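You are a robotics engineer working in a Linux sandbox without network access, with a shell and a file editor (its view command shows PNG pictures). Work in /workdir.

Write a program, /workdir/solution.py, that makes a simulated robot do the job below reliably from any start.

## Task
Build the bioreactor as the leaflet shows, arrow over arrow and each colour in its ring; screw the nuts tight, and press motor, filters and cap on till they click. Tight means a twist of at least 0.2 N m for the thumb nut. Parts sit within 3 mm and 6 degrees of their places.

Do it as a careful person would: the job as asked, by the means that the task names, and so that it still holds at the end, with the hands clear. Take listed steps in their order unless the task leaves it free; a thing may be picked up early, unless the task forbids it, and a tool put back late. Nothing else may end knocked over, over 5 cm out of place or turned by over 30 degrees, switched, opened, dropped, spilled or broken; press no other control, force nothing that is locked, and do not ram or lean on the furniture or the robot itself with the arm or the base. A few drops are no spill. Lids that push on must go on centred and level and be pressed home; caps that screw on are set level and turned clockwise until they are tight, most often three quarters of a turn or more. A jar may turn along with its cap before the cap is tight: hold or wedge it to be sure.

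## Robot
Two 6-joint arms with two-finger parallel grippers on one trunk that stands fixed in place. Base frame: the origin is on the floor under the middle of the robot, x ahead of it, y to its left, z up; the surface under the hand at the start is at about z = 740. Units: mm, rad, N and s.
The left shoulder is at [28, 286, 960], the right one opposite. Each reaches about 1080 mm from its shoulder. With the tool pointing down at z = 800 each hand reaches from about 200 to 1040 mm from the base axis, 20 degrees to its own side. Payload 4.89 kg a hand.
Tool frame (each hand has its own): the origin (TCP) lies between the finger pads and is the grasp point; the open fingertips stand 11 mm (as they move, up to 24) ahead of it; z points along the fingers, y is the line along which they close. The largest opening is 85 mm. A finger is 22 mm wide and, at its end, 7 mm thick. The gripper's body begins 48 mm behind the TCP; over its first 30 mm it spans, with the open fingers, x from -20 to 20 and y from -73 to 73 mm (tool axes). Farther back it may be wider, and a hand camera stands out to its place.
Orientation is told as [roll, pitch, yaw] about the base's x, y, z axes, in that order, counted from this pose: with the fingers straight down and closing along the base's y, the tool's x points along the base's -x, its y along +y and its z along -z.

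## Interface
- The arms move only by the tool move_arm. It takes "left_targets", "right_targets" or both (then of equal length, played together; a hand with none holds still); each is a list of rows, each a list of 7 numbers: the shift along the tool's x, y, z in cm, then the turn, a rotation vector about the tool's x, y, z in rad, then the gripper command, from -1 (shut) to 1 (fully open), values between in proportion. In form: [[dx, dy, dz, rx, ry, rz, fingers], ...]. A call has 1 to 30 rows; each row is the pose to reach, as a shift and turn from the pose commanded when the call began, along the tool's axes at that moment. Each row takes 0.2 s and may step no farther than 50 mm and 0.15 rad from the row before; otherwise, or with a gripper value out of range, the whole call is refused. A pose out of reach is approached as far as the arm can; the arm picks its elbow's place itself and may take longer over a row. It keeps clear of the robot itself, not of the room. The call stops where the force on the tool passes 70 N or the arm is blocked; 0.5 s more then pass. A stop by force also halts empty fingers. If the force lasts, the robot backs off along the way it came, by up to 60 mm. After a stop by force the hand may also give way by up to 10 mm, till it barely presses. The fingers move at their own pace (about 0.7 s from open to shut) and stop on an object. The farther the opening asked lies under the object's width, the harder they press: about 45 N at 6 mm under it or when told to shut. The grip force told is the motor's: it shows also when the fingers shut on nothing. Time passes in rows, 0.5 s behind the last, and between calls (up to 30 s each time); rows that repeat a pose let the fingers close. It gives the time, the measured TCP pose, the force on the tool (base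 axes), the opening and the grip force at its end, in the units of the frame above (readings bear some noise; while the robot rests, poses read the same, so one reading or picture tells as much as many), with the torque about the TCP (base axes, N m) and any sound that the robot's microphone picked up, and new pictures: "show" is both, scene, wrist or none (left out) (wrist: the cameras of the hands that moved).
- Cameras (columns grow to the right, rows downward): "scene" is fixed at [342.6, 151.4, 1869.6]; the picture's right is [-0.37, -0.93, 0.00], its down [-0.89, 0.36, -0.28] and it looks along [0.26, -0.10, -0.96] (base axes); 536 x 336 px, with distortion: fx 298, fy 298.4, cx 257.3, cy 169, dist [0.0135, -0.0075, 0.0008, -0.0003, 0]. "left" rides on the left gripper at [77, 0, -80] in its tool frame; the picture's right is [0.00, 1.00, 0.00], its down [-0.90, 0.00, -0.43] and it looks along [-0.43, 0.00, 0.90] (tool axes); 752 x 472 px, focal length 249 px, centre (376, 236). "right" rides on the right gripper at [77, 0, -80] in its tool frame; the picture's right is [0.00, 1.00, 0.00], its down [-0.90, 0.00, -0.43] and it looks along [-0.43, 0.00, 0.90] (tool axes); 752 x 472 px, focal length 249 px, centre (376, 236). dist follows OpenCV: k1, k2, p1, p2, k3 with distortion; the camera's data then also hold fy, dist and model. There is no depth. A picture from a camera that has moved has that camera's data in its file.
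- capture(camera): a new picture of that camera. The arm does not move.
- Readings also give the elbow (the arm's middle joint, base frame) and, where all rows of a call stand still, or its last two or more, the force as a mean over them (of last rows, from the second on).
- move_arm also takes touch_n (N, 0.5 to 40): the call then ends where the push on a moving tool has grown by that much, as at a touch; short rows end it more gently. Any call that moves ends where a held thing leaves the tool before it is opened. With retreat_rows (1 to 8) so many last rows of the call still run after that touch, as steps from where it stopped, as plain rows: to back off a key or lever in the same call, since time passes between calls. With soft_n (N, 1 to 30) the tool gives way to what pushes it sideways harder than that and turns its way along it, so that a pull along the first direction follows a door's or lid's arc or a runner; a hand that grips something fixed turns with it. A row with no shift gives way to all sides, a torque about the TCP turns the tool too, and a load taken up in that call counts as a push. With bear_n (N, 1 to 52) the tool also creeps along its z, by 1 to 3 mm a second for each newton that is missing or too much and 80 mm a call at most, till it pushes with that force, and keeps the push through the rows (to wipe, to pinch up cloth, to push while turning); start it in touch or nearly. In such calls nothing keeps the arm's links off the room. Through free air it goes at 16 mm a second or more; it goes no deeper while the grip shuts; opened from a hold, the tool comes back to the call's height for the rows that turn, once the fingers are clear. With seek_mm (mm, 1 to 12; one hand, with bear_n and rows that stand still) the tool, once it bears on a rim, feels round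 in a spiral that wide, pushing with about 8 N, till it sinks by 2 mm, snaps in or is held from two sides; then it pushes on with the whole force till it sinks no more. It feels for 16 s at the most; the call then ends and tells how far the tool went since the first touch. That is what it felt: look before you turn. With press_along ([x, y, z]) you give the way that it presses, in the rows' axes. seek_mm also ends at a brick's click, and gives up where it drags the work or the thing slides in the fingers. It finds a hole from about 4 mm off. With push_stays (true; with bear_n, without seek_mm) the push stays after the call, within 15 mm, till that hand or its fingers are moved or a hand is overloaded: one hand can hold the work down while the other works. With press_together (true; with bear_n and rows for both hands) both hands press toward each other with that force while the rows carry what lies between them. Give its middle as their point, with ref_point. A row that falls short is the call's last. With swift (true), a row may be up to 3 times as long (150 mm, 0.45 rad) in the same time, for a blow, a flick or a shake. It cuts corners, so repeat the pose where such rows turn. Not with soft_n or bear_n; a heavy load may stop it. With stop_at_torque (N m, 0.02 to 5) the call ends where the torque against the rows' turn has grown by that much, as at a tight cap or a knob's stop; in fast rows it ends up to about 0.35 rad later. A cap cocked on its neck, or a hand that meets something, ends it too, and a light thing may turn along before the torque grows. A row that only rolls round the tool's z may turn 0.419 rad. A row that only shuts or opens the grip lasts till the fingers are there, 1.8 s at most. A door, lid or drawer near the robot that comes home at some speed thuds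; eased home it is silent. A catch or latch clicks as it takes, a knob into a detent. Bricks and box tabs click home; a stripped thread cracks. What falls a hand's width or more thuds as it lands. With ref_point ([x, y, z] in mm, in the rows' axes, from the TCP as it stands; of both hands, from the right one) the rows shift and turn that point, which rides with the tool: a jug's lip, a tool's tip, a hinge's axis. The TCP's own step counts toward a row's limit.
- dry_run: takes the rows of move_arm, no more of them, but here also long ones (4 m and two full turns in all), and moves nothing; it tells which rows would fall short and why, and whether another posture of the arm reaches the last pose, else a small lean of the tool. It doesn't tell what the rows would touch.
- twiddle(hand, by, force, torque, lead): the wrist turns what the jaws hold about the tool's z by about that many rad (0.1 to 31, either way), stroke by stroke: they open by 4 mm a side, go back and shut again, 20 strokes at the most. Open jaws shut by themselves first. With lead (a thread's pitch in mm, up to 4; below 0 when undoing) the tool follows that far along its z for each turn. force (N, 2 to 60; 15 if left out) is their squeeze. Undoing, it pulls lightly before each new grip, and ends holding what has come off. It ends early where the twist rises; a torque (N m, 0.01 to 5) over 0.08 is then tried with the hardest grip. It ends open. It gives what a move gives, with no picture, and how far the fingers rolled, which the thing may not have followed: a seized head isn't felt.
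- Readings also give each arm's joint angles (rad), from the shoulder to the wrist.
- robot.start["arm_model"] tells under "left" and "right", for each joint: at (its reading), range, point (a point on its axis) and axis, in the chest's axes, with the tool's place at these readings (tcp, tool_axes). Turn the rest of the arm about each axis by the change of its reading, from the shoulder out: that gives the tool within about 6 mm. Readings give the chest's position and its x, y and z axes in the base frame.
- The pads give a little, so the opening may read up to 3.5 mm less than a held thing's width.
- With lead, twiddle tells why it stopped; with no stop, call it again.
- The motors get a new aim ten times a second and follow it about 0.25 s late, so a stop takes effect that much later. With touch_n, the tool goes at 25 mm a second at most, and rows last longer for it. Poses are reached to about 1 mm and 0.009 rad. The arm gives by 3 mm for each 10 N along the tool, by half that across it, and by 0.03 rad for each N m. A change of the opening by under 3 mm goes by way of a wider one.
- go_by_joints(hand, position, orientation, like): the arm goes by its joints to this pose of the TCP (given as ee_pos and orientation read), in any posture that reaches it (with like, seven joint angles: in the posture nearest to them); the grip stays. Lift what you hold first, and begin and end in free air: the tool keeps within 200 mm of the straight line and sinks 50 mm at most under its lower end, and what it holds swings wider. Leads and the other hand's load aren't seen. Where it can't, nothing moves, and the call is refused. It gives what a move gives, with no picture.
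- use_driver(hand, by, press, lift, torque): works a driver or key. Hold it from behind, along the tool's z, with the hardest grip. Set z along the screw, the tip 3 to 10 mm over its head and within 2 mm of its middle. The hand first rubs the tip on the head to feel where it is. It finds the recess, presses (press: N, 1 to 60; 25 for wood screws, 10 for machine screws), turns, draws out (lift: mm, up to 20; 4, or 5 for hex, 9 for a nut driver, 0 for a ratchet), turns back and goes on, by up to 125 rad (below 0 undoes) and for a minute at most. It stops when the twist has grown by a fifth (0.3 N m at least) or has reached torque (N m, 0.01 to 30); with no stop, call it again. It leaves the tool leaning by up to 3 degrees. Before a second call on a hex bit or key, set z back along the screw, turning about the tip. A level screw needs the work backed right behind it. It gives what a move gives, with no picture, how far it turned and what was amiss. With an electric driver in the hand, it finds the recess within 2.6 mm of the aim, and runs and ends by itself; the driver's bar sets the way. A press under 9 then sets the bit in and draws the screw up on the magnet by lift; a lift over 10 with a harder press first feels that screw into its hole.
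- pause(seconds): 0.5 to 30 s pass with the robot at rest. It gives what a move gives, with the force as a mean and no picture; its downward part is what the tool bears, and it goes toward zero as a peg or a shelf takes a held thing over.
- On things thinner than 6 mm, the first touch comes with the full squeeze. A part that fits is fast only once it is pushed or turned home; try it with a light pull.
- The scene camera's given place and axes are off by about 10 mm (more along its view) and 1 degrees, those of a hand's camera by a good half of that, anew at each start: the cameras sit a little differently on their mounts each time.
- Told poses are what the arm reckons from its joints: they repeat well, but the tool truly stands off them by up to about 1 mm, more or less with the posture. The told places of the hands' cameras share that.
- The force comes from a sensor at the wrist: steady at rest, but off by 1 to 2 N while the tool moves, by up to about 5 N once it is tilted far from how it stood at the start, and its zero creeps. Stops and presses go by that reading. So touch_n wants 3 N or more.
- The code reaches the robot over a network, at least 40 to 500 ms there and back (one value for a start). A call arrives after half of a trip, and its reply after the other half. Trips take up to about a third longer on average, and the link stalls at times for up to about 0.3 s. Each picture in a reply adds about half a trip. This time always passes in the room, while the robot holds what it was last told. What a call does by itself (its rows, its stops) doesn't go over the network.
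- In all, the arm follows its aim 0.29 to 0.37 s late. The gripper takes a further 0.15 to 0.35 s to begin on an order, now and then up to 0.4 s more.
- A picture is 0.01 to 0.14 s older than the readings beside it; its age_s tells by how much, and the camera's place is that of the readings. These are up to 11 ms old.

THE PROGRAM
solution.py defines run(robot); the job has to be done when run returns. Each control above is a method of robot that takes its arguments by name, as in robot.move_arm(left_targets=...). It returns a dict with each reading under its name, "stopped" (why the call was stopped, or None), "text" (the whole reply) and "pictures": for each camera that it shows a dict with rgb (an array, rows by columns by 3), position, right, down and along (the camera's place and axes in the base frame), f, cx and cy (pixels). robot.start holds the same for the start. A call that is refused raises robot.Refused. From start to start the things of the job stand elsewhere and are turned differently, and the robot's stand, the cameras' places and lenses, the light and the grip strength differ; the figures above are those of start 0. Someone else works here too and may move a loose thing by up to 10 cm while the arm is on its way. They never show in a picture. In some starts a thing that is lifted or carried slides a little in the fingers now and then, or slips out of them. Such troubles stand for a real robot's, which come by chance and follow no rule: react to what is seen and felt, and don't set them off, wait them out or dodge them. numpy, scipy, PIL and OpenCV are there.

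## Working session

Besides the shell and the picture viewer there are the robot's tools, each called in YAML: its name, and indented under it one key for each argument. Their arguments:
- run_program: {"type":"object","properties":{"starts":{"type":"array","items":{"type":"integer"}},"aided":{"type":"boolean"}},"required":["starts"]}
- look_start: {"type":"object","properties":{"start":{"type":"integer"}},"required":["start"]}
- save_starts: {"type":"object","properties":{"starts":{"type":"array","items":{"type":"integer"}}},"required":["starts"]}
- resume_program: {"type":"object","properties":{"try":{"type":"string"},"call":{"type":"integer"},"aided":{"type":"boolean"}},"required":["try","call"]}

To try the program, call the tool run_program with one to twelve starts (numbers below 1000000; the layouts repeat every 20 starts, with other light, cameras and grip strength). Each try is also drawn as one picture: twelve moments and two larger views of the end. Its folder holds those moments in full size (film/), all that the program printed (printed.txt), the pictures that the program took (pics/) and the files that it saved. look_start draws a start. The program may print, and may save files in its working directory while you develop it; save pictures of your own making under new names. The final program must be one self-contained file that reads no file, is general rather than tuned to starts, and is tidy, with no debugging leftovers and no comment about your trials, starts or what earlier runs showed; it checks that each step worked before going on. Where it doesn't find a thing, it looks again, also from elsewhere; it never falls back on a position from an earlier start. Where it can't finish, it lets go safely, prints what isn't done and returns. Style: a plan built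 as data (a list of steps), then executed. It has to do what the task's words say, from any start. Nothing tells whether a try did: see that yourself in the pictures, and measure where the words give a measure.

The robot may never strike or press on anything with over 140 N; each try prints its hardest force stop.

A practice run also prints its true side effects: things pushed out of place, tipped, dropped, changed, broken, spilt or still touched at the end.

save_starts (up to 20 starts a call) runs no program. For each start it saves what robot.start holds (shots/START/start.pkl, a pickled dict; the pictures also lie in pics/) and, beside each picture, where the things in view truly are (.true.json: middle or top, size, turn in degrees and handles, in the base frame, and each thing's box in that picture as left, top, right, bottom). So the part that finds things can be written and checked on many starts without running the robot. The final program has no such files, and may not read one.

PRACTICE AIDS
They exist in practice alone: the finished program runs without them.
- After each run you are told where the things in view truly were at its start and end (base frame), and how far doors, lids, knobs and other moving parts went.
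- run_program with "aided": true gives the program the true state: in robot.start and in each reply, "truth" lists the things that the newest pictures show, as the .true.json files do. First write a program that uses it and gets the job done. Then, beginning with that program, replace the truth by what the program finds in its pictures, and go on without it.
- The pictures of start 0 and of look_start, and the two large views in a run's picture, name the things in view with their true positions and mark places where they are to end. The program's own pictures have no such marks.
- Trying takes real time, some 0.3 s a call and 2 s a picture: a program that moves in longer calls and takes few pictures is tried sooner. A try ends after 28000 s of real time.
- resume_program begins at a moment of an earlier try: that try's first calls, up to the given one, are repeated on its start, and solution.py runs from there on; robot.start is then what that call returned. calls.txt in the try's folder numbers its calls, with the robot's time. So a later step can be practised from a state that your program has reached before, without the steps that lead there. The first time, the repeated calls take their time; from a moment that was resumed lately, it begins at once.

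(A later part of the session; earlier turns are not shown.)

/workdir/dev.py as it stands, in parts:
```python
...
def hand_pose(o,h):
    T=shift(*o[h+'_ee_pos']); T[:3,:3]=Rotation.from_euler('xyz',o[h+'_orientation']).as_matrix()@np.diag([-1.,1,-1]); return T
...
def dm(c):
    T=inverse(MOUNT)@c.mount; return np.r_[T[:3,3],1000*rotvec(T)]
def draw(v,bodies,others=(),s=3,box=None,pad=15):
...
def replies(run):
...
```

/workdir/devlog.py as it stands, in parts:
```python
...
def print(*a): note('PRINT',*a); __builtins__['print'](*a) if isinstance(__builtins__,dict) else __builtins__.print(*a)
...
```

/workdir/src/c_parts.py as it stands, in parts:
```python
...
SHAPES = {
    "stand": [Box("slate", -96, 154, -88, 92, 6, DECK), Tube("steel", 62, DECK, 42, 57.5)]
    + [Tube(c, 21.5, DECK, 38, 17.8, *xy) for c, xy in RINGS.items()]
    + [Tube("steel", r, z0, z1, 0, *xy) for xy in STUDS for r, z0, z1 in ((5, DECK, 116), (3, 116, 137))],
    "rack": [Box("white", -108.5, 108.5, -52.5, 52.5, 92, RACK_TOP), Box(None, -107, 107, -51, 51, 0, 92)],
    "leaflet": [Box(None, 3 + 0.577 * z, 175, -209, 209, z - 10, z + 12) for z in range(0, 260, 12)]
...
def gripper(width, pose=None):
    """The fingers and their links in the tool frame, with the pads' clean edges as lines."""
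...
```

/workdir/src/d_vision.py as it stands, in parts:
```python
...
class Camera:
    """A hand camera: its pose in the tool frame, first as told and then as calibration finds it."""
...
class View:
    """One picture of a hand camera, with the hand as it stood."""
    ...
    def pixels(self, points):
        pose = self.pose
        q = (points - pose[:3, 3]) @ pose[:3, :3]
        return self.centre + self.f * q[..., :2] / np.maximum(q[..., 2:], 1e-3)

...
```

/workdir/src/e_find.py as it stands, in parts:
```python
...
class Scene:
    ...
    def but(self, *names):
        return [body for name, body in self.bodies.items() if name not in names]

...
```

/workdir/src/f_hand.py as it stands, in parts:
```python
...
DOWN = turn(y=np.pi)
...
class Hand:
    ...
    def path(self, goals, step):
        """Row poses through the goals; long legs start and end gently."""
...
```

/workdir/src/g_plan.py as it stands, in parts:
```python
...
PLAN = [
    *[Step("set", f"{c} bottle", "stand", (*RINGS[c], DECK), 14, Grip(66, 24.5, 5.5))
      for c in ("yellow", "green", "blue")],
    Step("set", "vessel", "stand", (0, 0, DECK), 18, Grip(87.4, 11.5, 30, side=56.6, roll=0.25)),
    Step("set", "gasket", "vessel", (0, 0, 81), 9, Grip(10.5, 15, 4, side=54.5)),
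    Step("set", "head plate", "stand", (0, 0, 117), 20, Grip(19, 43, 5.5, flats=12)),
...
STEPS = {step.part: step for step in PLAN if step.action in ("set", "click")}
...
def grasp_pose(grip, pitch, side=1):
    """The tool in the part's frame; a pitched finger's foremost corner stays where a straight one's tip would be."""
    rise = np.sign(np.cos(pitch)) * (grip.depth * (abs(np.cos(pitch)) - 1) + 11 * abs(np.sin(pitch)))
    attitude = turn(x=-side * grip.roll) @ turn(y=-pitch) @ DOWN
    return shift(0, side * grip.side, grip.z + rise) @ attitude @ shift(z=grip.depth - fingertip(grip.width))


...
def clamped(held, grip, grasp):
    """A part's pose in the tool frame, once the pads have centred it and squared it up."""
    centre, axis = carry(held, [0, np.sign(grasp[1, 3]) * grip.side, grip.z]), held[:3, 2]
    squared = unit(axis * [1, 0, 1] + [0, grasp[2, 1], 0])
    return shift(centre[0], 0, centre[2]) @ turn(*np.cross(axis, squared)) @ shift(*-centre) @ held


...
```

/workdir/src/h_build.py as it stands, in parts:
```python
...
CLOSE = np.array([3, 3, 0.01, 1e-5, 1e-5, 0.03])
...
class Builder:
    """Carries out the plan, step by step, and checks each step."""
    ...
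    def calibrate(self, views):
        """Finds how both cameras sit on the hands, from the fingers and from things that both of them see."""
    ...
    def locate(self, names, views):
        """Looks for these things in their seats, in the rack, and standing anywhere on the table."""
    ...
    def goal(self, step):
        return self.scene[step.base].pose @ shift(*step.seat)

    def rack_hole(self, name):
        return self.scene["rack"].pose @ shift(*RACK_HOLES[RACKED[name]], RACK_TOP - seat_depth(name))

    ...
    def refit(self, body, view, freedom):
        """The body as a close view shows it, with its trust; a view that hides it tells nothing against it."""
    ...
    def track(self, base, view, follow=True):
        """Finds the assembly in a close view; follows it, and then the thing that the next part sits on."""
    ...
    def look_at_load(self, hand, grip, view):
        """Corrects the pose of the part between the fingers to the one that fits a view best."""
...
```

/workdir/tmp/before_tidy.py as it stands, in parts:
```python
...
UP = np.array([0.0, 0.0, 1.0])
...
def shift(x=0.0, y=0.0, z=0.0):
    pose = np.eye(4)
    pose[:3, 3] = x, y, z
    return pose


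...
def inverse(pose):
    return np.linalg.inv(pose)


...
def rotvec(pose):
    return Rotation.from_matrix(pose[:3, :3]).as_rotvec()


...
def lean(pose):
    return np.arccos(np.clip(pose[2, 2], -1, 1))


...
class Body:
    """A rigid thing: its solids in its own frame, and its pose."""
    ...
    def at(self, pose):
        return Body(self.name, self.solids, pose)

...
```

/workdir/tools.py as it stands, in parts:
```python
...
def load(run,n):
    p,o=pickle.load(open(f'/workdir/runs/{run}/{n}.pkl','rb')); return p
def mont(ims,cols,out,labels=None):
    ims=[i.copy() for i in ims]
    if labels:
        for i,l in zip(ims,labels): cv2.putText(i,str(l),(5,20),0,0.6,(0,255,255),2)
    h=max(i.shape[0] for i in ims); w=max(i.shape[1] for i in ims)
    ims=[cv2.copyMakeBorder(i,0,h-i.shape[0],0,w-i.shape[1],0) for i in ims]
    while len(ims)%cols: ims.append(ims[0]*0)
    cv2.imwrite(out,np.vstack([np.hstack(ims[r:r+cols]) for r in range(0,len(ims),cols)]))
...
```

```bash
cd /workdir; python3 - <<'E'
import cv2,tools as TL
ims=[]
N=[373,374,379,380,385,386,392,393,398,399,407,372]
for n in N:
    im=cv2.imread(f'runs/020_start50/pics/{n}_right.png')[130:430,226:526]
    ims.append(cv2.resize(im,None,fx=1.3,fy=1.3,interpolation=cv2.INTER_CUBIC))
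TL.mont(ims,4,'tmp/a.png',N)
E
```

```text
(no output)
```

View /workdir/tmp/a.png

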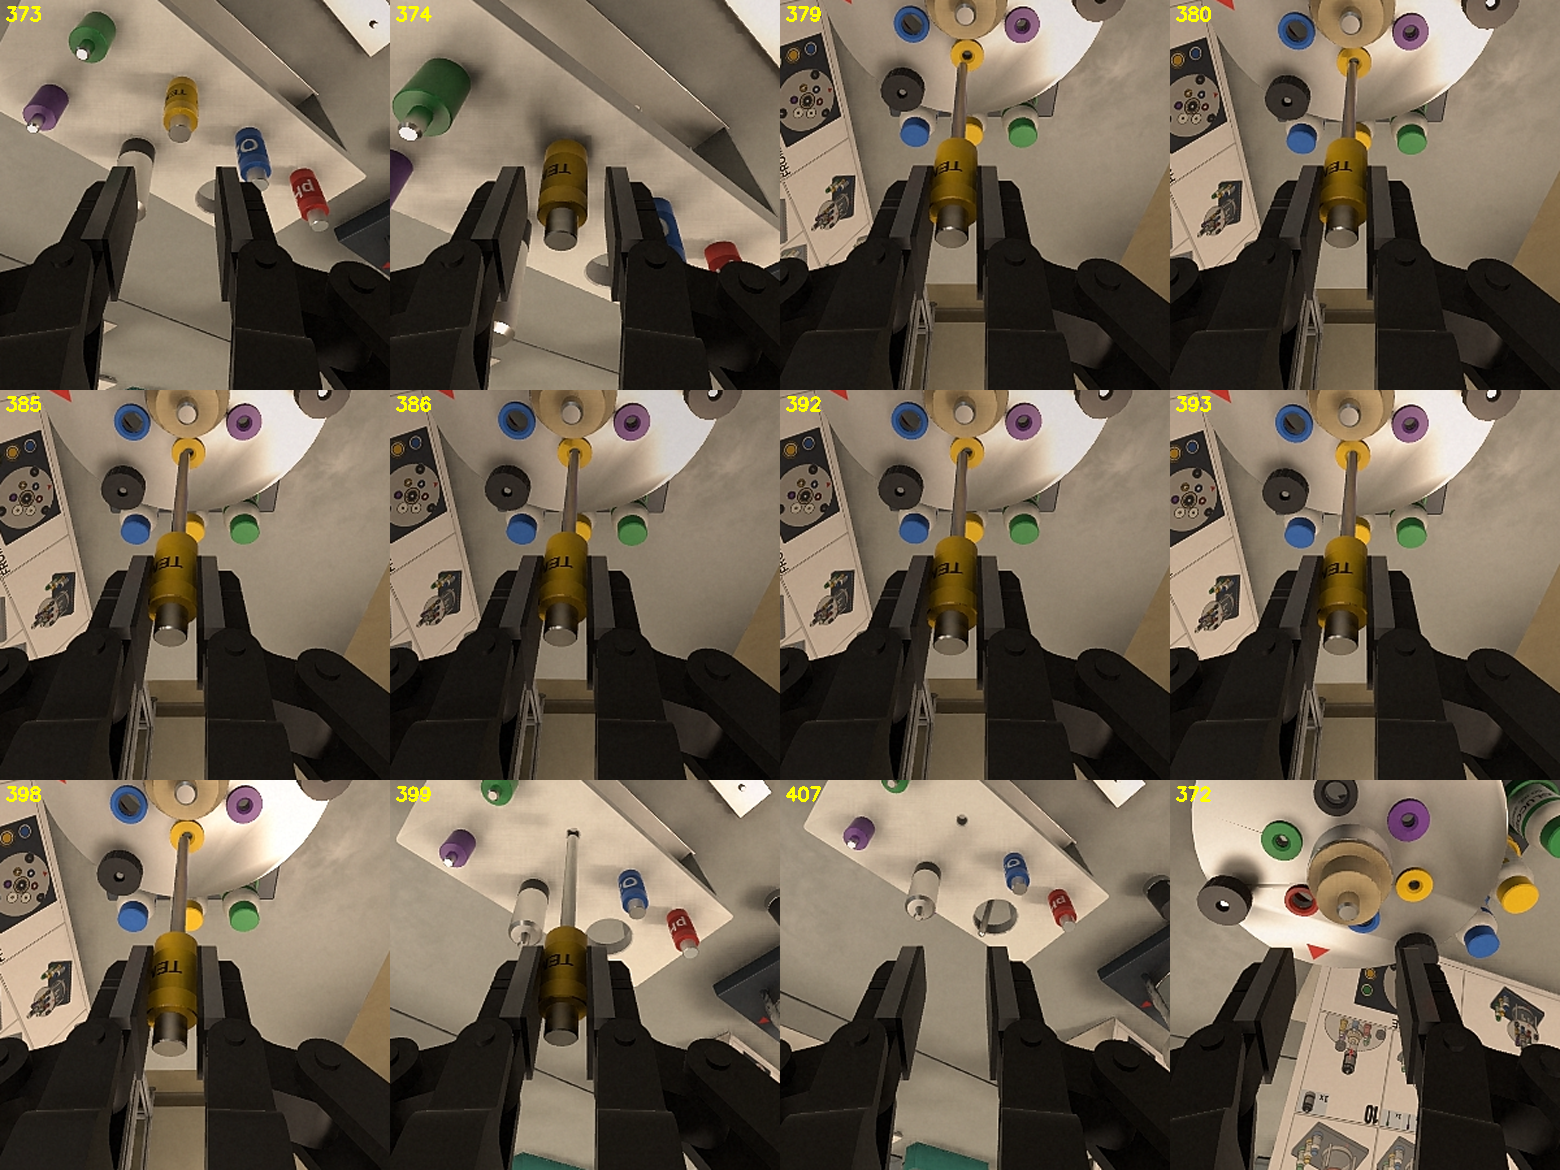

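```bash
cd /workdir; cat > tmp/pics.py <<'E'
"""views of a run without replies, from its pictures alone"""
exec(open('/workdir/tmp/sh.py').read())
import json,re
def note(*a): print(*a)
def told(run):
    R=[]
    with open(f'/workdir/runs/{run}/replies.pkl','rb') as f: n,name,k,o=pickle.load(f)
    return {h:Camera(o['pictures'][h],hand_pose(o,h)).mount for h in ('left','right')},o
TOLD,START=told('019_start30')
class Cam: pass
def pic(run,n,h):
    j=json.load(open(f'/workdir/runs/{run}/pics/{n:03d}_{h}.json')); j['rgb']=cv2.imread(f'/workdir/runs/{run}/pics/{n:03d}_{h}.png')[...,::-1].copy()
    T=shift(*j['position']); T[:3,:3]=Rotation.from_matrix(np.array([j[k] for k in ('right','down','along')]).T).as_matrix()
    return j,T@inverse(TOLD[h])
def view(run,n,cams,w=85.):
    h='left' if os.path.exists(f'/workdir/runs/{run}/pics/{n:03d}_left.json') else 'right'
    j,T=pic(run,n,h); return View(j,cams[h],gripper(w,T))
def setup(run,upto=19):
    class Rb: pass
    rb=Rb(); rb.start=START; B=Builder(rb)
    cams={h.name:h.camera for h in B.hands}
    V=[View(pic(run,0,h)[0],cams[h],gripper(85.3,pic(run,0,h)[1])) for h in ('right','left')]
    ns=sorted(int(os.path.basename(f)[:3]) for f in glob.glob(f'/workdir/runs/{run}/pics/*.json'))
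    ns=[n for n in ns if n>0][:11]
    V+=[view(run,n,cams) for n in ns]
    B.calibrate(V); B.locate(list(SHAPES),V)
    B.scene.spread=np.percentile([b.place for b in B.scene.but('leaflet')],[0,100],0)
    return B,cams,V
E
cat > tmp/d50.py <<'E'
exec(open('/workdir/tmp/pics.py').read())
for r in ('019_start30','019_start35','019_start20'):
    t,_=told(r); print(r,{h:np.r_[m[:3,3],rotvec(m)*1000].round(1) for h,m in t.items()})
B,cams,V=setup('020_start50')
print({h:dm(c) for h,c in cams.items()})
pickle.dump(({k:b.pose for k,b in B.scene.bodies.items()},{h:(c.mount,c.grey) for h,c in cams.items()}),open('tmp/s50.pkl','wb'))
E
python3 tmp/d50.py
```

```text
019_start30 {'left': array([  76.1,   -0.6,  -80.3, -348.5, -347. , 1542.6]), 'right': array([  77.3,   -0.2,  -80.1, -347.2, -347.6, 1543.1])}
019_start35 {'left': array([  76.6,   -0.5,  -80.7, -349.5, -350.2, 1543.4]), 'right': array([  77.3,   -0.1,  -80.1, -349.9, -350.1, 1543.5])}
019_start20 {'left': array([  78. ,   -0.6,  -81. , -348.9, -349.8, 1541.3]), 'right': array([  77.4,    1.1,  -80.2, -349.4, -349.4, 1541.9])}
locate stand [np.float64(0.81)] [816.4  -9.1 740. ] 0
locate rack [np.float64(0.67)] [ 856.2 -387.3  740. ] 0
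locate leaflet [np.float64(0.83)] [955.7 222.3 740. ] 0
locate head plate [np.float64(0.09), np.float64(0.74)] [826.2 282.6 740. ] 0
locate strip [np.float64(0.78)] [ 735.3 -364.   740. ] 0
locate vessel [np.float64(0.44), np.float64(0.8)] [631.  261.2 740. ] 0
locate gasket [np.float64(0.75)] [632. -33. 740.] 0
locate stirrer [np.float64(0.63)] [ 946.3 -221.1  740. ] 0
locate temperature probe [np.float64(0.86)] [ 832.8 -413.4  768. ] 0
locate oxygen probe [np.float64(0.93)] [ 830.7 -363.3  768. ] 0
locate acidity probe [np.float64(0.96)] [ 829.1 -313.3  768. ] 0
locate condenser [np.float64(0.77)] [ 880.1 -406.9  832. ] 0
locate sampling pipe [np.float64(0.89)] [ 880.6 -461.9  776. ] 0
locate sparger [np.float64(0.88)] [ 832.6 -463.1  764. ] 0
locate green bottle [np.float64(0.18), np.float64(0.67)] [ 637.8 -554.   740. ] 0
locate yellow bottle [np.float64(0.16), np.float64(0.66)] [ 588.8 -415.5  740. ] 0
locate blue bottle [np.float64(0.15), np.float64(0.71)] [ 855.  -238.7  740. ] 0
locate motor [np.float64(0.7)] [ 772.3 -163.   740. ] 0
locate nut 1 [np.float64(0.77)] [ 678.7 -347.5  740. ] 0
locate nut 2 [np.float64(0.84)] [ 610.4 -216.9  740. ] 0
locate nut 3 [np.float64(0.8)] [ 673.5 -274.2  740. ] 0
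locate cap [np.float64(0.68)] [ 962.2 -351.4  740. ] 0
locate exhaust filter [np.float64(0.67)] [ 822.9 -580.3  740. ] 0
locate air filter [np.float64(0.72)] [ 662.1 -150.2  740. ] 0
{'right': array([ 6.22,  7.07, 11.23,  0.12,  6.37, -5.93]), 'left': array([ 6.19,  1.67,  7.04,  9.34,  0.76, -5.81])}
```

```bash
cd /workdir; cat > tmp/d50b.py <<'E'
exec(open('/workdir/tmp/pics.py').read())
run='020_start50'
P,C=pickle.load(open('tmp/s50.pkl','rb'))
class Rb: pass
rb=Rb(); rb.start=START; B=Builder(rb); cams={h.name:h.camera for h in B.hands}
for h,c in cams.items(): c.mount,c.grey=C[h]
S=B.scene; S.bodies={k:Body(k,SHAPES[k],p) for k,p in P.items()}
for st in PLAN:
    if st.part=='temperature probe': break
    if st.action=='set': S[st.part].pose=B.goal(st); B.built.append(st.part)
    if st.action=='screw': S[st.part].pose=B.goal(st)@shift(z=-6)
step=STEPS['temperature probe']
B.track('head plate',view(run,372,cams,36))
body=S[step.part]
for n in (373,374):
    v=view(run,n,cams,28); body,t=B.refit(body,v,CLOSE); S.bodies[step.part]=body
tool=v.hand.pose
print('tool',tool[:3,3],'lean',np.degrees(lean(tool@DOWN)))
grasp=grasp_pose(step.grip,np.radians(12))
held=inverse(tool)@body.pose; print('held',held[:3,3],rotvec(held),'ideal',inverse(grasp)[:3,3])
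class H: pass
hand=H(); hand.load=body.at(clamped(held,step.grip,grasp))
ims=[]
for n in (379,380,385,386,392,393,398,399):
    v=view(run,n,cams,15.6); hand.pose=v.hand.pose
    B.look_at_load(hand,step.grip,v)
    if n<399: B.track('head plate',v)
    b=S[step.part]; port=B.goal(step)[:3,3]+79*UP if n<399 else B.rack_hole(step.part)[:3,3]+79*UP
    print(n,'tip-port',b.place-port,'lean',np.degrees(lean(b.pose)))
    uv=v.pixels(b.place); x,y=uv.astype(int)
    ims.append(draw(v,[b,S['head plate']],S.but(),s=9,box=(x-21,y-24,x+21,y+24)))
TL.mont(ims,4,'tmp/a.png',(379,380,385,386,392,393,398,399))
E
python3 tmp/d50b.py
```

```text
  refit head plate 0.83 499 [-0.1   1.93  0.  ] -0.0016
  refit temperature probe 0.86 64 [-0.2   1.48  0.  ] -0.0
  refit temperature probe 0.71 91 [1.41 0.89 0.  ] 0.0
tool [ 829.71 -413.84  887.52] lean 12.399819521984833
held [ 20.69  -0.54 117.83] [ 2.75 -1.29 -0.3 ] ideal [ 21.44   0.   117.92]
  in hand | 0.52 [ 0.  -0.4  0. ] [ 1.  0. -0.] | 0.70 [ 0.7 -0.6  0.4] [ 4.  0. -1.] | 0.46 [ 3.4 -0.4  0.3] [ 3. 28. -1.]
  refit head plate 0.85 458 [-0.41  0.28  0.  ] -0.0012
379 tip-port [ 2.42  0.22 15.97] lean 0.75185284585973
  in hand | 0.71 [ 0.  0. -0.] [-0.  0.  0.] | 0.69 [ 0.3  0.1 -0.4] [-2.  0.  0.] | 0.43 [ 2.5  0.3 -0.7] [-3. 21.  0.]
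  refit head plate 0.84 470 [-0.14 -0.03  0.  ] 0.0005
380 tip-port [ 0.62 -0.94  7.3 ] lean 0.7488063593142139
  in hand | 0.56 [-0.   0.4 -0. ] [-1. -0.  0.] | 0.62 [-0.4  0.7 -1.7] [-6. -0.  1.] | 0.34 [-3.   0.5 -0. ] [ -5. -27.   0.]
  refit head plate 0.85 461 [0.06 0.08 0.  ] -0.0003
385 tip-port [ 2.63 -2.39 12.27] lean 1.1174324241006652
  in hand | 0.67 [ 0. -0. -0.] [ 0.  0. -0.] | 0.68 [-0.3  0.  -1.3] [-1.  0.  0.] | 0.54 [ 3.3  0.5 -2. ] [-6. 33.  1.]
  refit head plate 0.84 468 [-0.01 -0.3   0.  ] 0.0003
386 tip-port [ 0.34 -0.29  8.7 ] lean 0.692669111099326
  in hand | 0.57 [ 0.  -0.5 -0. ] [ 1.  0. -0.] | 0.60 [-0.2 -0.8 -1. ] [ 7.  0. -2.] | 0.52 [ 4.3 -0.3 -3.8] [ 3. 46. -1.]
  refit head plate 0.85 469 [-0.03  0.11  0.  ] -0.0006
392 tip-port [ 2.43 -1.02 12.17] lean 0.9099116766801377
  in hand | 0.67 [-0. -0.  0.] [ 0. -0. -0.] | 0.69 [-0.5 -0.  -1.7] [ 0.  0. -0.] | 0.55 [ 3.4  0.3 -2.5] [-3. 37.  1.]
  refit head plate 0.85 468 [-0.19  0.12  0.  ] 0.0002
393 tip-port [ 0.18 -0.79  9.45] lean 1.0483648048589527
  in hand | 0.58 [-0.   0.2 -0. ] [-1. -0.  0.] | 0.58 [-0.3  0.3 -1.2] [-2. -0.  1.] | 0.35 [-0.5  0.3 -1.2] [-2. -2.  1.]
  refit head plate 0.82 482 [ 0.17 -0.02  0.  ] 0.0009
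398 tip-port [ 2.49  3.19 14.7 ] lean 1.036139541505409
  in hand | 0.64 [ 0.  -0.3  0. ] [ 1. -0. -0.] | 0.62 [ 0.2 -0.4  0.1] [ 4.  0. -1.] | 0.53 [ 7.9  0.  -0.6] [ 0. 78.  0.]
399 tip-port [ 0.71  1.56 23.05] lean 0.5320965754018785
```

View /workdir/tmp/a.png

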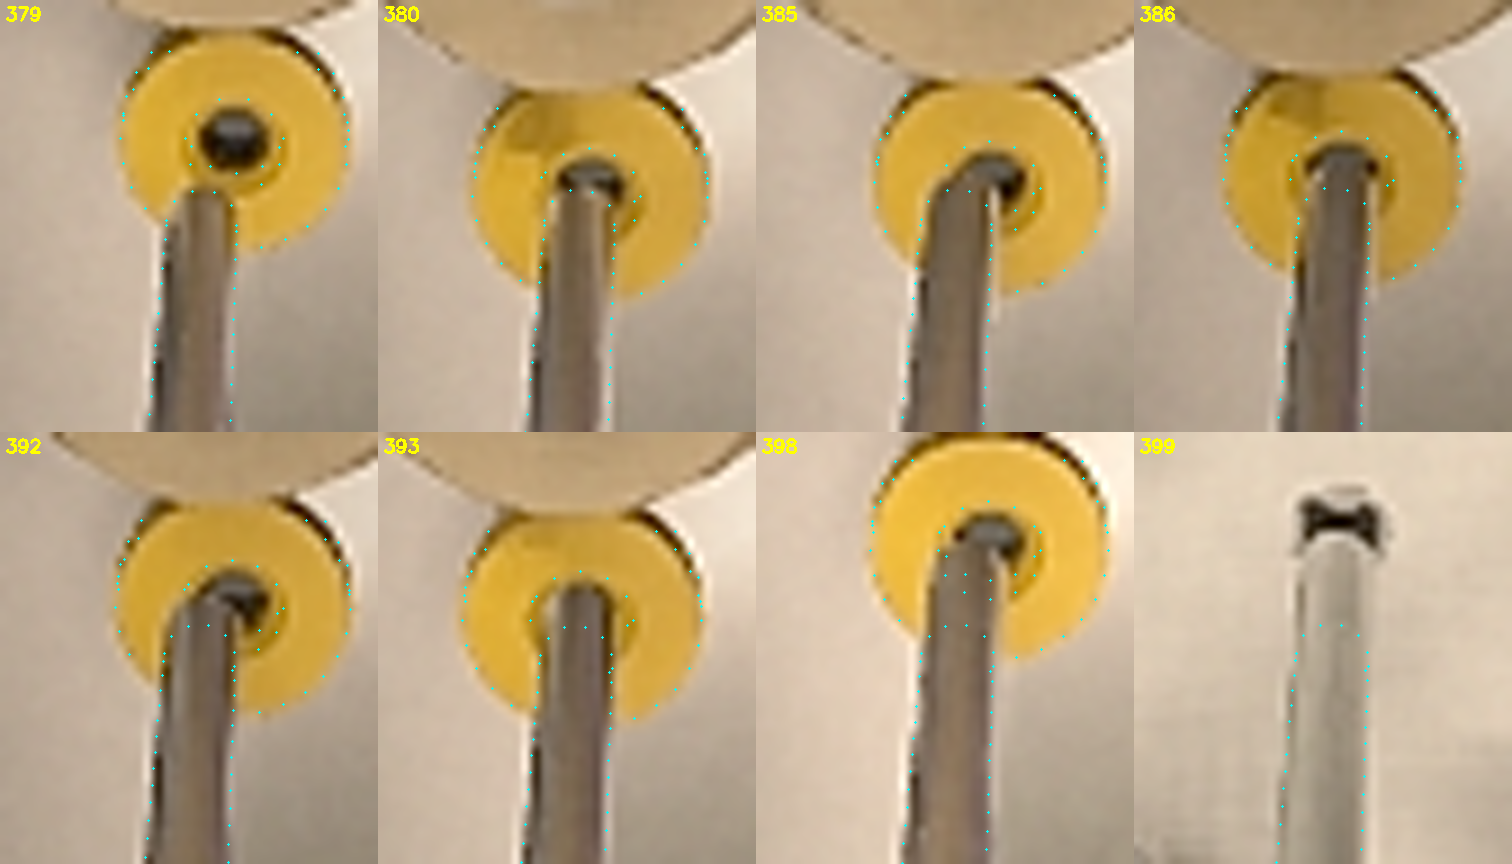

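```bash
cd /workdir; python3 - <<'E'
import glob,re,collections
D=collections.defaultdict(list)
for f in sorted(glob.glob('runs/01[5678]*/calls.log')):
    L=open(f).read().replace('np.float64','').split('\n'); cur=None
    for l in L:
        m=re.match(r'\s*>> step (.*?) (left|right) \S+ pitch (\S+)',l)
        if m: cur=[f[6:8]+'/'+f[14:-10],m.group(3)]; D[m.group(1)].append(cur)
        elif '>> STATE' in l: cur=None
        elif cur is not None:
            m=re.match(r'\s*>>\s+(lowered|sought) \[([^]]*)\]',l)
            if m: cur.append(m.group(1)[0]+'('+','.join(f'{float(x):.1f}' for x in m.group(2).split())+')')
for k,v in D.items():
    bad=[c for c in v if len(c)>3]
    print(k,len(v),'with seek:',len(bad))
    if k!='head plate':
        for c in bad: print('    ',*c)
E
```

```text
vessel 33 with seek: 2
     18/27 14 l(-0.1,0.1,9.1) s(-2.4,4.0,-1.5)
     18/34 14 l(0.7,0.0,10.0) s(-3.1,1.3,0.2)
gasket 32 with seek: 4
     17/31 0 l(0.3,-0.0,6.7) s(-0.5,1.1,1.5)
     18/25 0 l(0.4,-0.4,5.7) s(1.6,-0.1,0.6)
     18/34 0 l(0.1,-0.3,6.1) s(2.4,-1.3,0.9)
     18/39 0 l(0.3,0.4,6.6) s(0.7,-1.7,0.9)
head plate 36 with seek: 13
stirrer 35 with seek: 5
     16/4 24 l(0.8,-0.0,18.5) s(-0.2,-0.3,0.0)
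     17/31 0 l(-0.0,-0.3,18.2) s(0.2,-0.1,0.4)
     18/26 0 l(0.5,0.0,18.4) s(0.4,0.7,-0.0)
     18/29 0 l(0.3,0.2,18.0) s(1.1,0.3,-0.0)
     18/30 12 l(0.5,-0.0,17.3) s(1.7,0.6,-0.5)
sampling pipe 26 with seek: 0
sparger 26 with seek: 1
     17/28 0 l(-0.2,0.9,11.9) s(-1.4,1.1,-0.9)
condenser 26 with seek: 3
     15/11 0 l(0.3,0.1,11.7) s(1.9,1.6,-1.7)
     15/16 6 l(0.7,0.3,11.3) s(0.5,2.3,-2.0)
     17/36 6 l(0.1,0.4,10.9) s(-0.0,1.3,-3.0)
motor 28 with seek: 0
cap 28 with seek: 7
     15/12 6 l(0.8,0.1,7.1) s(0.8,-0.1,0.1)
     16/3 6 l(0.0,-0.1,10.4) s(-0.1,0.5,2.5)
     17/28 18 l(0.5,-0.1,6.9) s(1.0,1.5,-0.4)
     17/38 6 l(0.8,0.4,6.9) s(0.4,-0.0,-0.0)
     18/25 6 l(0.0,-0.0,6.7) s(1.5,-0.0,-0.1)
     18/33 6 l(0.3,-0.1,6.7) s(0.4,0.1,-0.3)
     18/34 6 l(0.3,0.1,6.1) s(2.6,0.6,0.1)
air filter 27 with seek: 4
     17/35 0 l(0.1,0.5,8.0) s(0.2,-1.3,-1.3)
     17/38 0 l(0.6,0.5,8.3) s(-0.0,-0.7,-0.8)
     18/22 6 l(0.5,0.3,6.6) s(0.3,0.3,-0.5)
     18/33 6 l(-0.2,0.5,6.8) s(0.4,0.6,-0.1)
exhaust filter 26 with seek: 1
     17/37 6 l(-0.0,-0.7,7.4) s(0.2,-0.5,0.5)
yellow bottle 27 with seek: 1
     17/35 0 l(-0.0,0.2,10.5) s(-1.6,-0.7,-0.8)
green bottle 25 with seek: 1
     18/39 36 l(-0.7,-0.7,12.0) s(-1.1,-2.0,-0.1)
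blue bottle 24 with seek: 1
     17/37 0 l(0.0,-0.1,10.7) s(0.1,1.6,-0.4)
nut 1 27 with seek: 12
     16/3 12 l(-0.2,-0.1,5.0) s(-1.1,0.2,-0.5)
     16/4 0 l(-0.3,0.2,5.3) s(-1.3,0.5,-0.3)
     17/28 0 l(-0.1,0.4,5.5) s(-0.8,1.1,-0.2)
     17/34 0 l(-0.6,0.0,4.7) s(-0.7,-0.8,-0.3)
     17/35 6 l(0.3,0.6,4.6) s(-0.8,0.8,-0.3)
     17/37 6 l(-0.3,-0.5,4.5) s(-0.4,0.1,-0.8)
     18/20 0 l(-0.8,-0.3,4.8) s(-0.4,-0.4,-0.6)
     18/21 0 l(-0.1,0.2,5.0) s(-0.6,1.0,-0.0)
     18/22 0 l(0.4,-0.1,5.6) s(-0.9,-0.8,-0.0)
     18/29 0 l(0.1,-0.4,5.2) s(0.3,0.6,0.0)
     18/32 0 l(-0.1,-0.1,4.9) s(-0.7,-0.7,-0.5)
     18/34 0 l(-0.4,0.2,4.6) s(-0.6,-0.4,-0.2)
nut 2 25 with seek: 15
     16/13 0 l(0.5,0.4,4.2) s(0.8,0.3,-0.2)
     16/3 0 l(-0.1,0.4,4.4) s(0.2,1.0,-0.6)
     16/4 0 l(-0.6,0.8,4.7) s(-0.8,0.3,-0.3)
     17/31 0 l(0.1,0.4,4.8) s(-0.6,0.8,-0.2)
     17/35 0 l(-0.1,0.5,4.8) s(-1.0,0.4,-0.4)
     17/38 0 l(0.4,0.5,5.4) s(0.5,1.3,-0.1)
     17/39 0 l(0.1,-0.3,5.6) s(-1.4,-0.6,-0.4)
     18/20 0 l(-0.2,-0.4,4.2) s(-0.6,-1.1,-0.9)
     18/21 0 l(0.3,0.8,4.3) s(0.0,1.2,-1.2)
     18/22 6 l(-0.3,0.3,4.5) s(-0.6,-0.2,-0.6)
     18/27 0 l(0.5,1.2,3.9) s(1.0,1.3,-0.7)
     18/29 0 l(-0.5,0.7,5.2) s(-1.1,1.0,-0.4)
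     18/30 0 l(-0.0,0.1,4.5) s(-0.4,0.5,-1.2)
     18/34 0 l(0.2,-0.3,4.4) s(-0.9,-0.7,-1.0)
     18/39 0 l(-0.1,-0.6,4.9) s(-0.8,-1.5,-1.3)
nut 3 24 with seek: 7
     17/28 0 l(0.1,-0.4,6.6) s(-1.9,1.5,0.1)
     17/31 0 l(-0.9,0.3,5.3) s(-1.3,0.6,0.1)
     17/38 0 l(0.4,0.3,4.8) s(-0.1,1.0,-0.6)
     18/20 0 l(-0.2,-0.1,5.2) s(-0.7,-0.3,-0.2)
     18/27 0 l(-0.2,0.5,5.1) s(0.4,1.8,-0.5)
     18/29 0 l(0.1,-0.0,5.2) s(-0.8,-0.6,-0.2)
     18/32 0 l(-0.1,-0.1,4.0) s(-0.9,0.4,-0.8)
temperature probe 24 with seek: 0
oxygen probe 23 with seek: 0
acidity probe 23 with seek: 0
```

```bash
cd /workdir && ls && wc -l src/* && cat src/a_head.py src/b_geom.py
```

```text
dev.py
devlog.py
ex.py
final.py
lg
lib0.py
mk.py
pics
runs
shots
solution.py
src
start0
tmp
tools.py
   14 src/a_head.py
  181 src/b_geom.py
  139 src/c_parts.py
  229 src/d_vision.py
  249 src/e_find.py
  188 src/f_hand.py
  256 src/g_plan.py
  530 src/h_build.py
 1786 total
"""Builds the bench bioreactor of the leaflet with two arms and their hand cameras.

Every part is a set of tubes and boxes. The same shapes serve to find the part in
pictures, to keep the hands clear of it, and to check that it sits in its place.
Lengths are in mm, angles in rad, poses are 4 x 4 matrices in the base frame.
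"""
from collections import namedtuple
from functools import cached_property, lru_cache
from itertools import product

import cv2
import numpy as np
from scipy.spatial.transform import Rotation

# ----------------------------------------------------------------------------- geometry

UP = np.array([0.0, 0.0, 1.0])
Tube = namedtuple("Tube", "colour r z0 z1 bore x y", defaults=(0.0, 0.0, 0.0))
Box = namedtuple("Box", "colour x0 x1 y0 y1 z0 z1")
Line = namedtuple("Line", "colour a b")


def shift(x=0.0, y=0.0, z=0.0):
    pose = np.eye(4)
    pose[:3, 3] = x, y, z
    return pose


def turn(x=0.0, y=0.0, z=0.0):
    pose = np.eye(4)
    pose[:3, :3] = Rotation.from_rotvec([x, y, z]).as_matrix()
    return pose


def inverse(pose):
    return np.linalg.inv(pose)


def carry(pose, points):
    return np.asarray(points, float) @ pose[:3, :3].T + pose[:3, 3]


def rotvec(pose):
    return Rotation.from_matrix(pose[:3, :3]).as_rotvec()


def heading(pose):
    return np.arctan2(pose[1, 0], pose[0, 0])


def lean(pose):
    return np.arccos(np.clip(pose[2, 2], -1, 1))


def wrap(angle):
    return (angle + np.pi) % (2 * np.pi) - np.pi


def unit(v):
    return v / (np.linalg.norm(v, axis=-1, keepdims=True) + 1e-12)


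def polar(r, degrees):
    return r * np.cos(np.radians(degrees)), r * np.sin(np.radians(degrees))


def first(entry):
    return entry[0]


def ramp(value, low, high):
    return np.clip((value - low) / (high - low), 0, 1)


def nudged(pose, step):
    """The pose shifted by step[:3] and turned about its own origin by step[3:], in base axes."""
    new = turn(*step[3:]) @ pose
    new[:3, 3] = pose[:3, 3] + step[:3]
    return new


def slab(origin, rays, low, high):
    a, b = (low - origin) / rays, (high - origin) / rays
    return np.minimum(a, b), np.maximum(a, b)


class Body:
    """A rigid thing: its solids in its own frame, and its pose."""

    def __init__(self, name, solids, pose=None):
        self.name, self.solids, self.pose = name, solids, pose
        self.tubes = np.array([s[1:] for s in solids if isinstance(s, Tube)], float).reshape(-1, 6)
        self.boxes = np.array([s[1:] for s in solids if isinstance(s, Box)], float).reshape(-1, 6)
        r, z0, z1, _, x, y = self.tubes.T
        bounds = np.vstack([np.c_[x - r, x + r, y - r, y + r, z0, z1], self.boxes])
        self.low, self.high = bounds[:, ::2].min(0), bounds[:, 1::2].max(0)
        self.radius = np.linalg.norm(self.high - self.low) / 2
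        self.round = not len(self.boxes) and not self.tubes[:, 4:].any()

    def at(self, pose):
        return Body(self.name, self.solids, pose)

    @property
    def place(self):
        return self.pose[:3, 3]

    @property
    def middle(self):
        return carry(self.pose, (self.low + self.high) / 2)

    def hides(self, eye, points, grow):
        """Which points lie behind this body, grown by some mm, as seen from the eye."""
        rays = points - eye
        along = np.clip(rays @ (self.middle - eye) / np.sum(rays ** 2, 1), 0, 1)
        near = np.linalg.norm(eye + along[:, None] * rays - self.middle, axis=1) < self.radius + abs(grow)
        hidden = np.zeros(len(points), bool)
        if not near.any():
            return hidden
        o = carry(inverse(self.pose), eye)
        d = (rays[near] @ self.pose[:3, :3] + 1e-9).T[:, :, None]
        spans = [slab(o[k], d[k], self.boxes[:, 2 * k] - grow, self.boxes[:, 2 * k + 1] + grow) for k in range(3)]
        enter, leave = np.max([s[0] for s in spans], 0), np.min([s[1] for s in spans], 0)
        hit = np.any((enter < np.minimum(leave, 1)) & (leave > 0), 1)
        r, z0, z1, bore, x, y = self.tubes.T
        flat = d[0] ** 2 + d[1] ** 2
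        mid = ((x - o[0]) * d[0] + (y - o[1]) * d[1]) / flat
        miss = (x - o[0]) ** 2 + (y - o[1]) ** 2 - mid ** 2 * flat
        outer = np.sqrt(np.maximum((r + grow) ** 2 - miss, 0) / flat)
        inner = np.sqrt(np.maximum(np.where(bore > 0, bore - grow, 0) ** 2 - miss, 0) / flat)
        enter, leave = slab(o[2], d[2], z0 - grow, z1 + grow)
        enter, leave = np.maximum(enter, mid - outer), np.minimum(leave, mid + outer)
        enter = np.where(abs(enter - mid) < inner, mid + inner, enter)
        thick = z1 - z0 + 2 * grow > 0
        hidden[near] = hit | np.any((enter < np.minimum(leave, 1)) & (leave > 0) & thick, 1)
        return hidden

    def gap(self, points):
        """Distance of each point from the body; below zero inside it."""
        p = carry(inverse(self.pose), points)
        r, z0, z1, bore, x, y = self.tubes.T
        out = np.hypot(p[:, :1] - x, p[:, 1:2] - y)
        across = np.maximum(out - r, np.where(bore > 0, bore - out, -np.inf))
        height = np.maximum(z0 - p[:, 2:], p[:, 2:] - z1)
        tubes = np.hypot(np.maximum(across, 0), np.maximum(height, 0)) + np.minimum(np.maximum(across, height), 0)
        q = np.maximum(self.boxes[:, ::2] - p[:, None], p[:, None] - self.boxes[:, 1::2])
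        boxes = np.linalg.norm(np.maximum(q, 0), axis=2) + np.minimum(q.max(2), 0)
        return np.hstack([tubes, boxes]).min(1)

    def skin(self, spacing):
        """Points all over the surface, in the body's frame."""
        def steps(a, b):
            return np.linspace(a, b, int(np.ceil((b - a) / spacing)) + 1)
        points = []
        for r, z0, z1, bore, x, y in self.tubes:
            rings = [(r, z) for z in steps(z0, z1)] + [(s, z) for s in steps(bore, r)[:-1] for z in (z0, z1)]
            points += [circle(s, z, x, y, spacing)[0] for s, z in rings]
        for box in self.boxes:
            grid = np.stack(np.meshgrid(*[steps(*box[k:k + 2]) for k in (0, 2, 4)]), -1).reshape(-1, 3)
            points.append(grid[np.any((grid == box[::2]) | (grid == box[1::2]), 1)])
        return np.vstack(points)

    def outline(self, eye, spacing):
        """Points on the edges that may show from the eye, and the edges' directions (own frame)."""
        eye = carry(inverse(self.pose), eye)
        edges = []
        for s in self.solids:
            if s.colour is None:
                continue
            if isinstance(s, Tube):
                edges += [circle(r, z, s.x, s.y, spacing) for r in {s.r, s.bore} - {0} for z in {s.z0, s.z1}]
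                bearing = np.arctan2(eye[1] - s.y, eye[0] - s.x)
                graze = np.arccos(min(1, s.r / (np.hypot(eye[0] - s.x, eye[1] - s.y) + 1e-9)))
                for a in (bearing - graze, bearing + graze) if graze > 0 and s.z1 - s.z0 > 2 else ():
                    x, y = s.x + s.r * np.cos(a), s.y + s.r * np.sin(a)
                    edges.append(segment((x, y, s.z0), (x, y, s.z1), spacing))
            elif isinstance(s, Line):
                edges.append(segment(s.a, s.b, spacing))
            else:
                corners = np.array([[x, y, z] for x in s[1:3] for y in s[3:5] for z in s[5:7]])
                edges += [segment(corners[i], corners[i | bit], spacing)
                          for i in range(8) for bit in (1, 2, 4) if not i & bit]
        return np.vstack([e[0] for e in edges]), np.vstack([e[1] for e in edges])


def circle(r, z, x, y, spacing):
    a = np.linspace(0, 2 * np.pi, int(np.clip(2 * np.pi * r / spacing, 8, 96)), endpoint=False)
    return np.c_[x + r * np.cos(a), y + r * np.sin(a), z + 0 * a], np.c_[-np.sin(a), np.cos(a), 0 * a]


def segment(a, b, spacing):
    a, b = np.array(a, float), np.array(b, float)
    n = int(min(np.linalg.norm(b - a) / spacing, 30))
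    return a + ((np.arange(n) + 0.5) / max(n, 1))[:, None] * (b - a), np.tile(unit(b - a), (n, 1))
```

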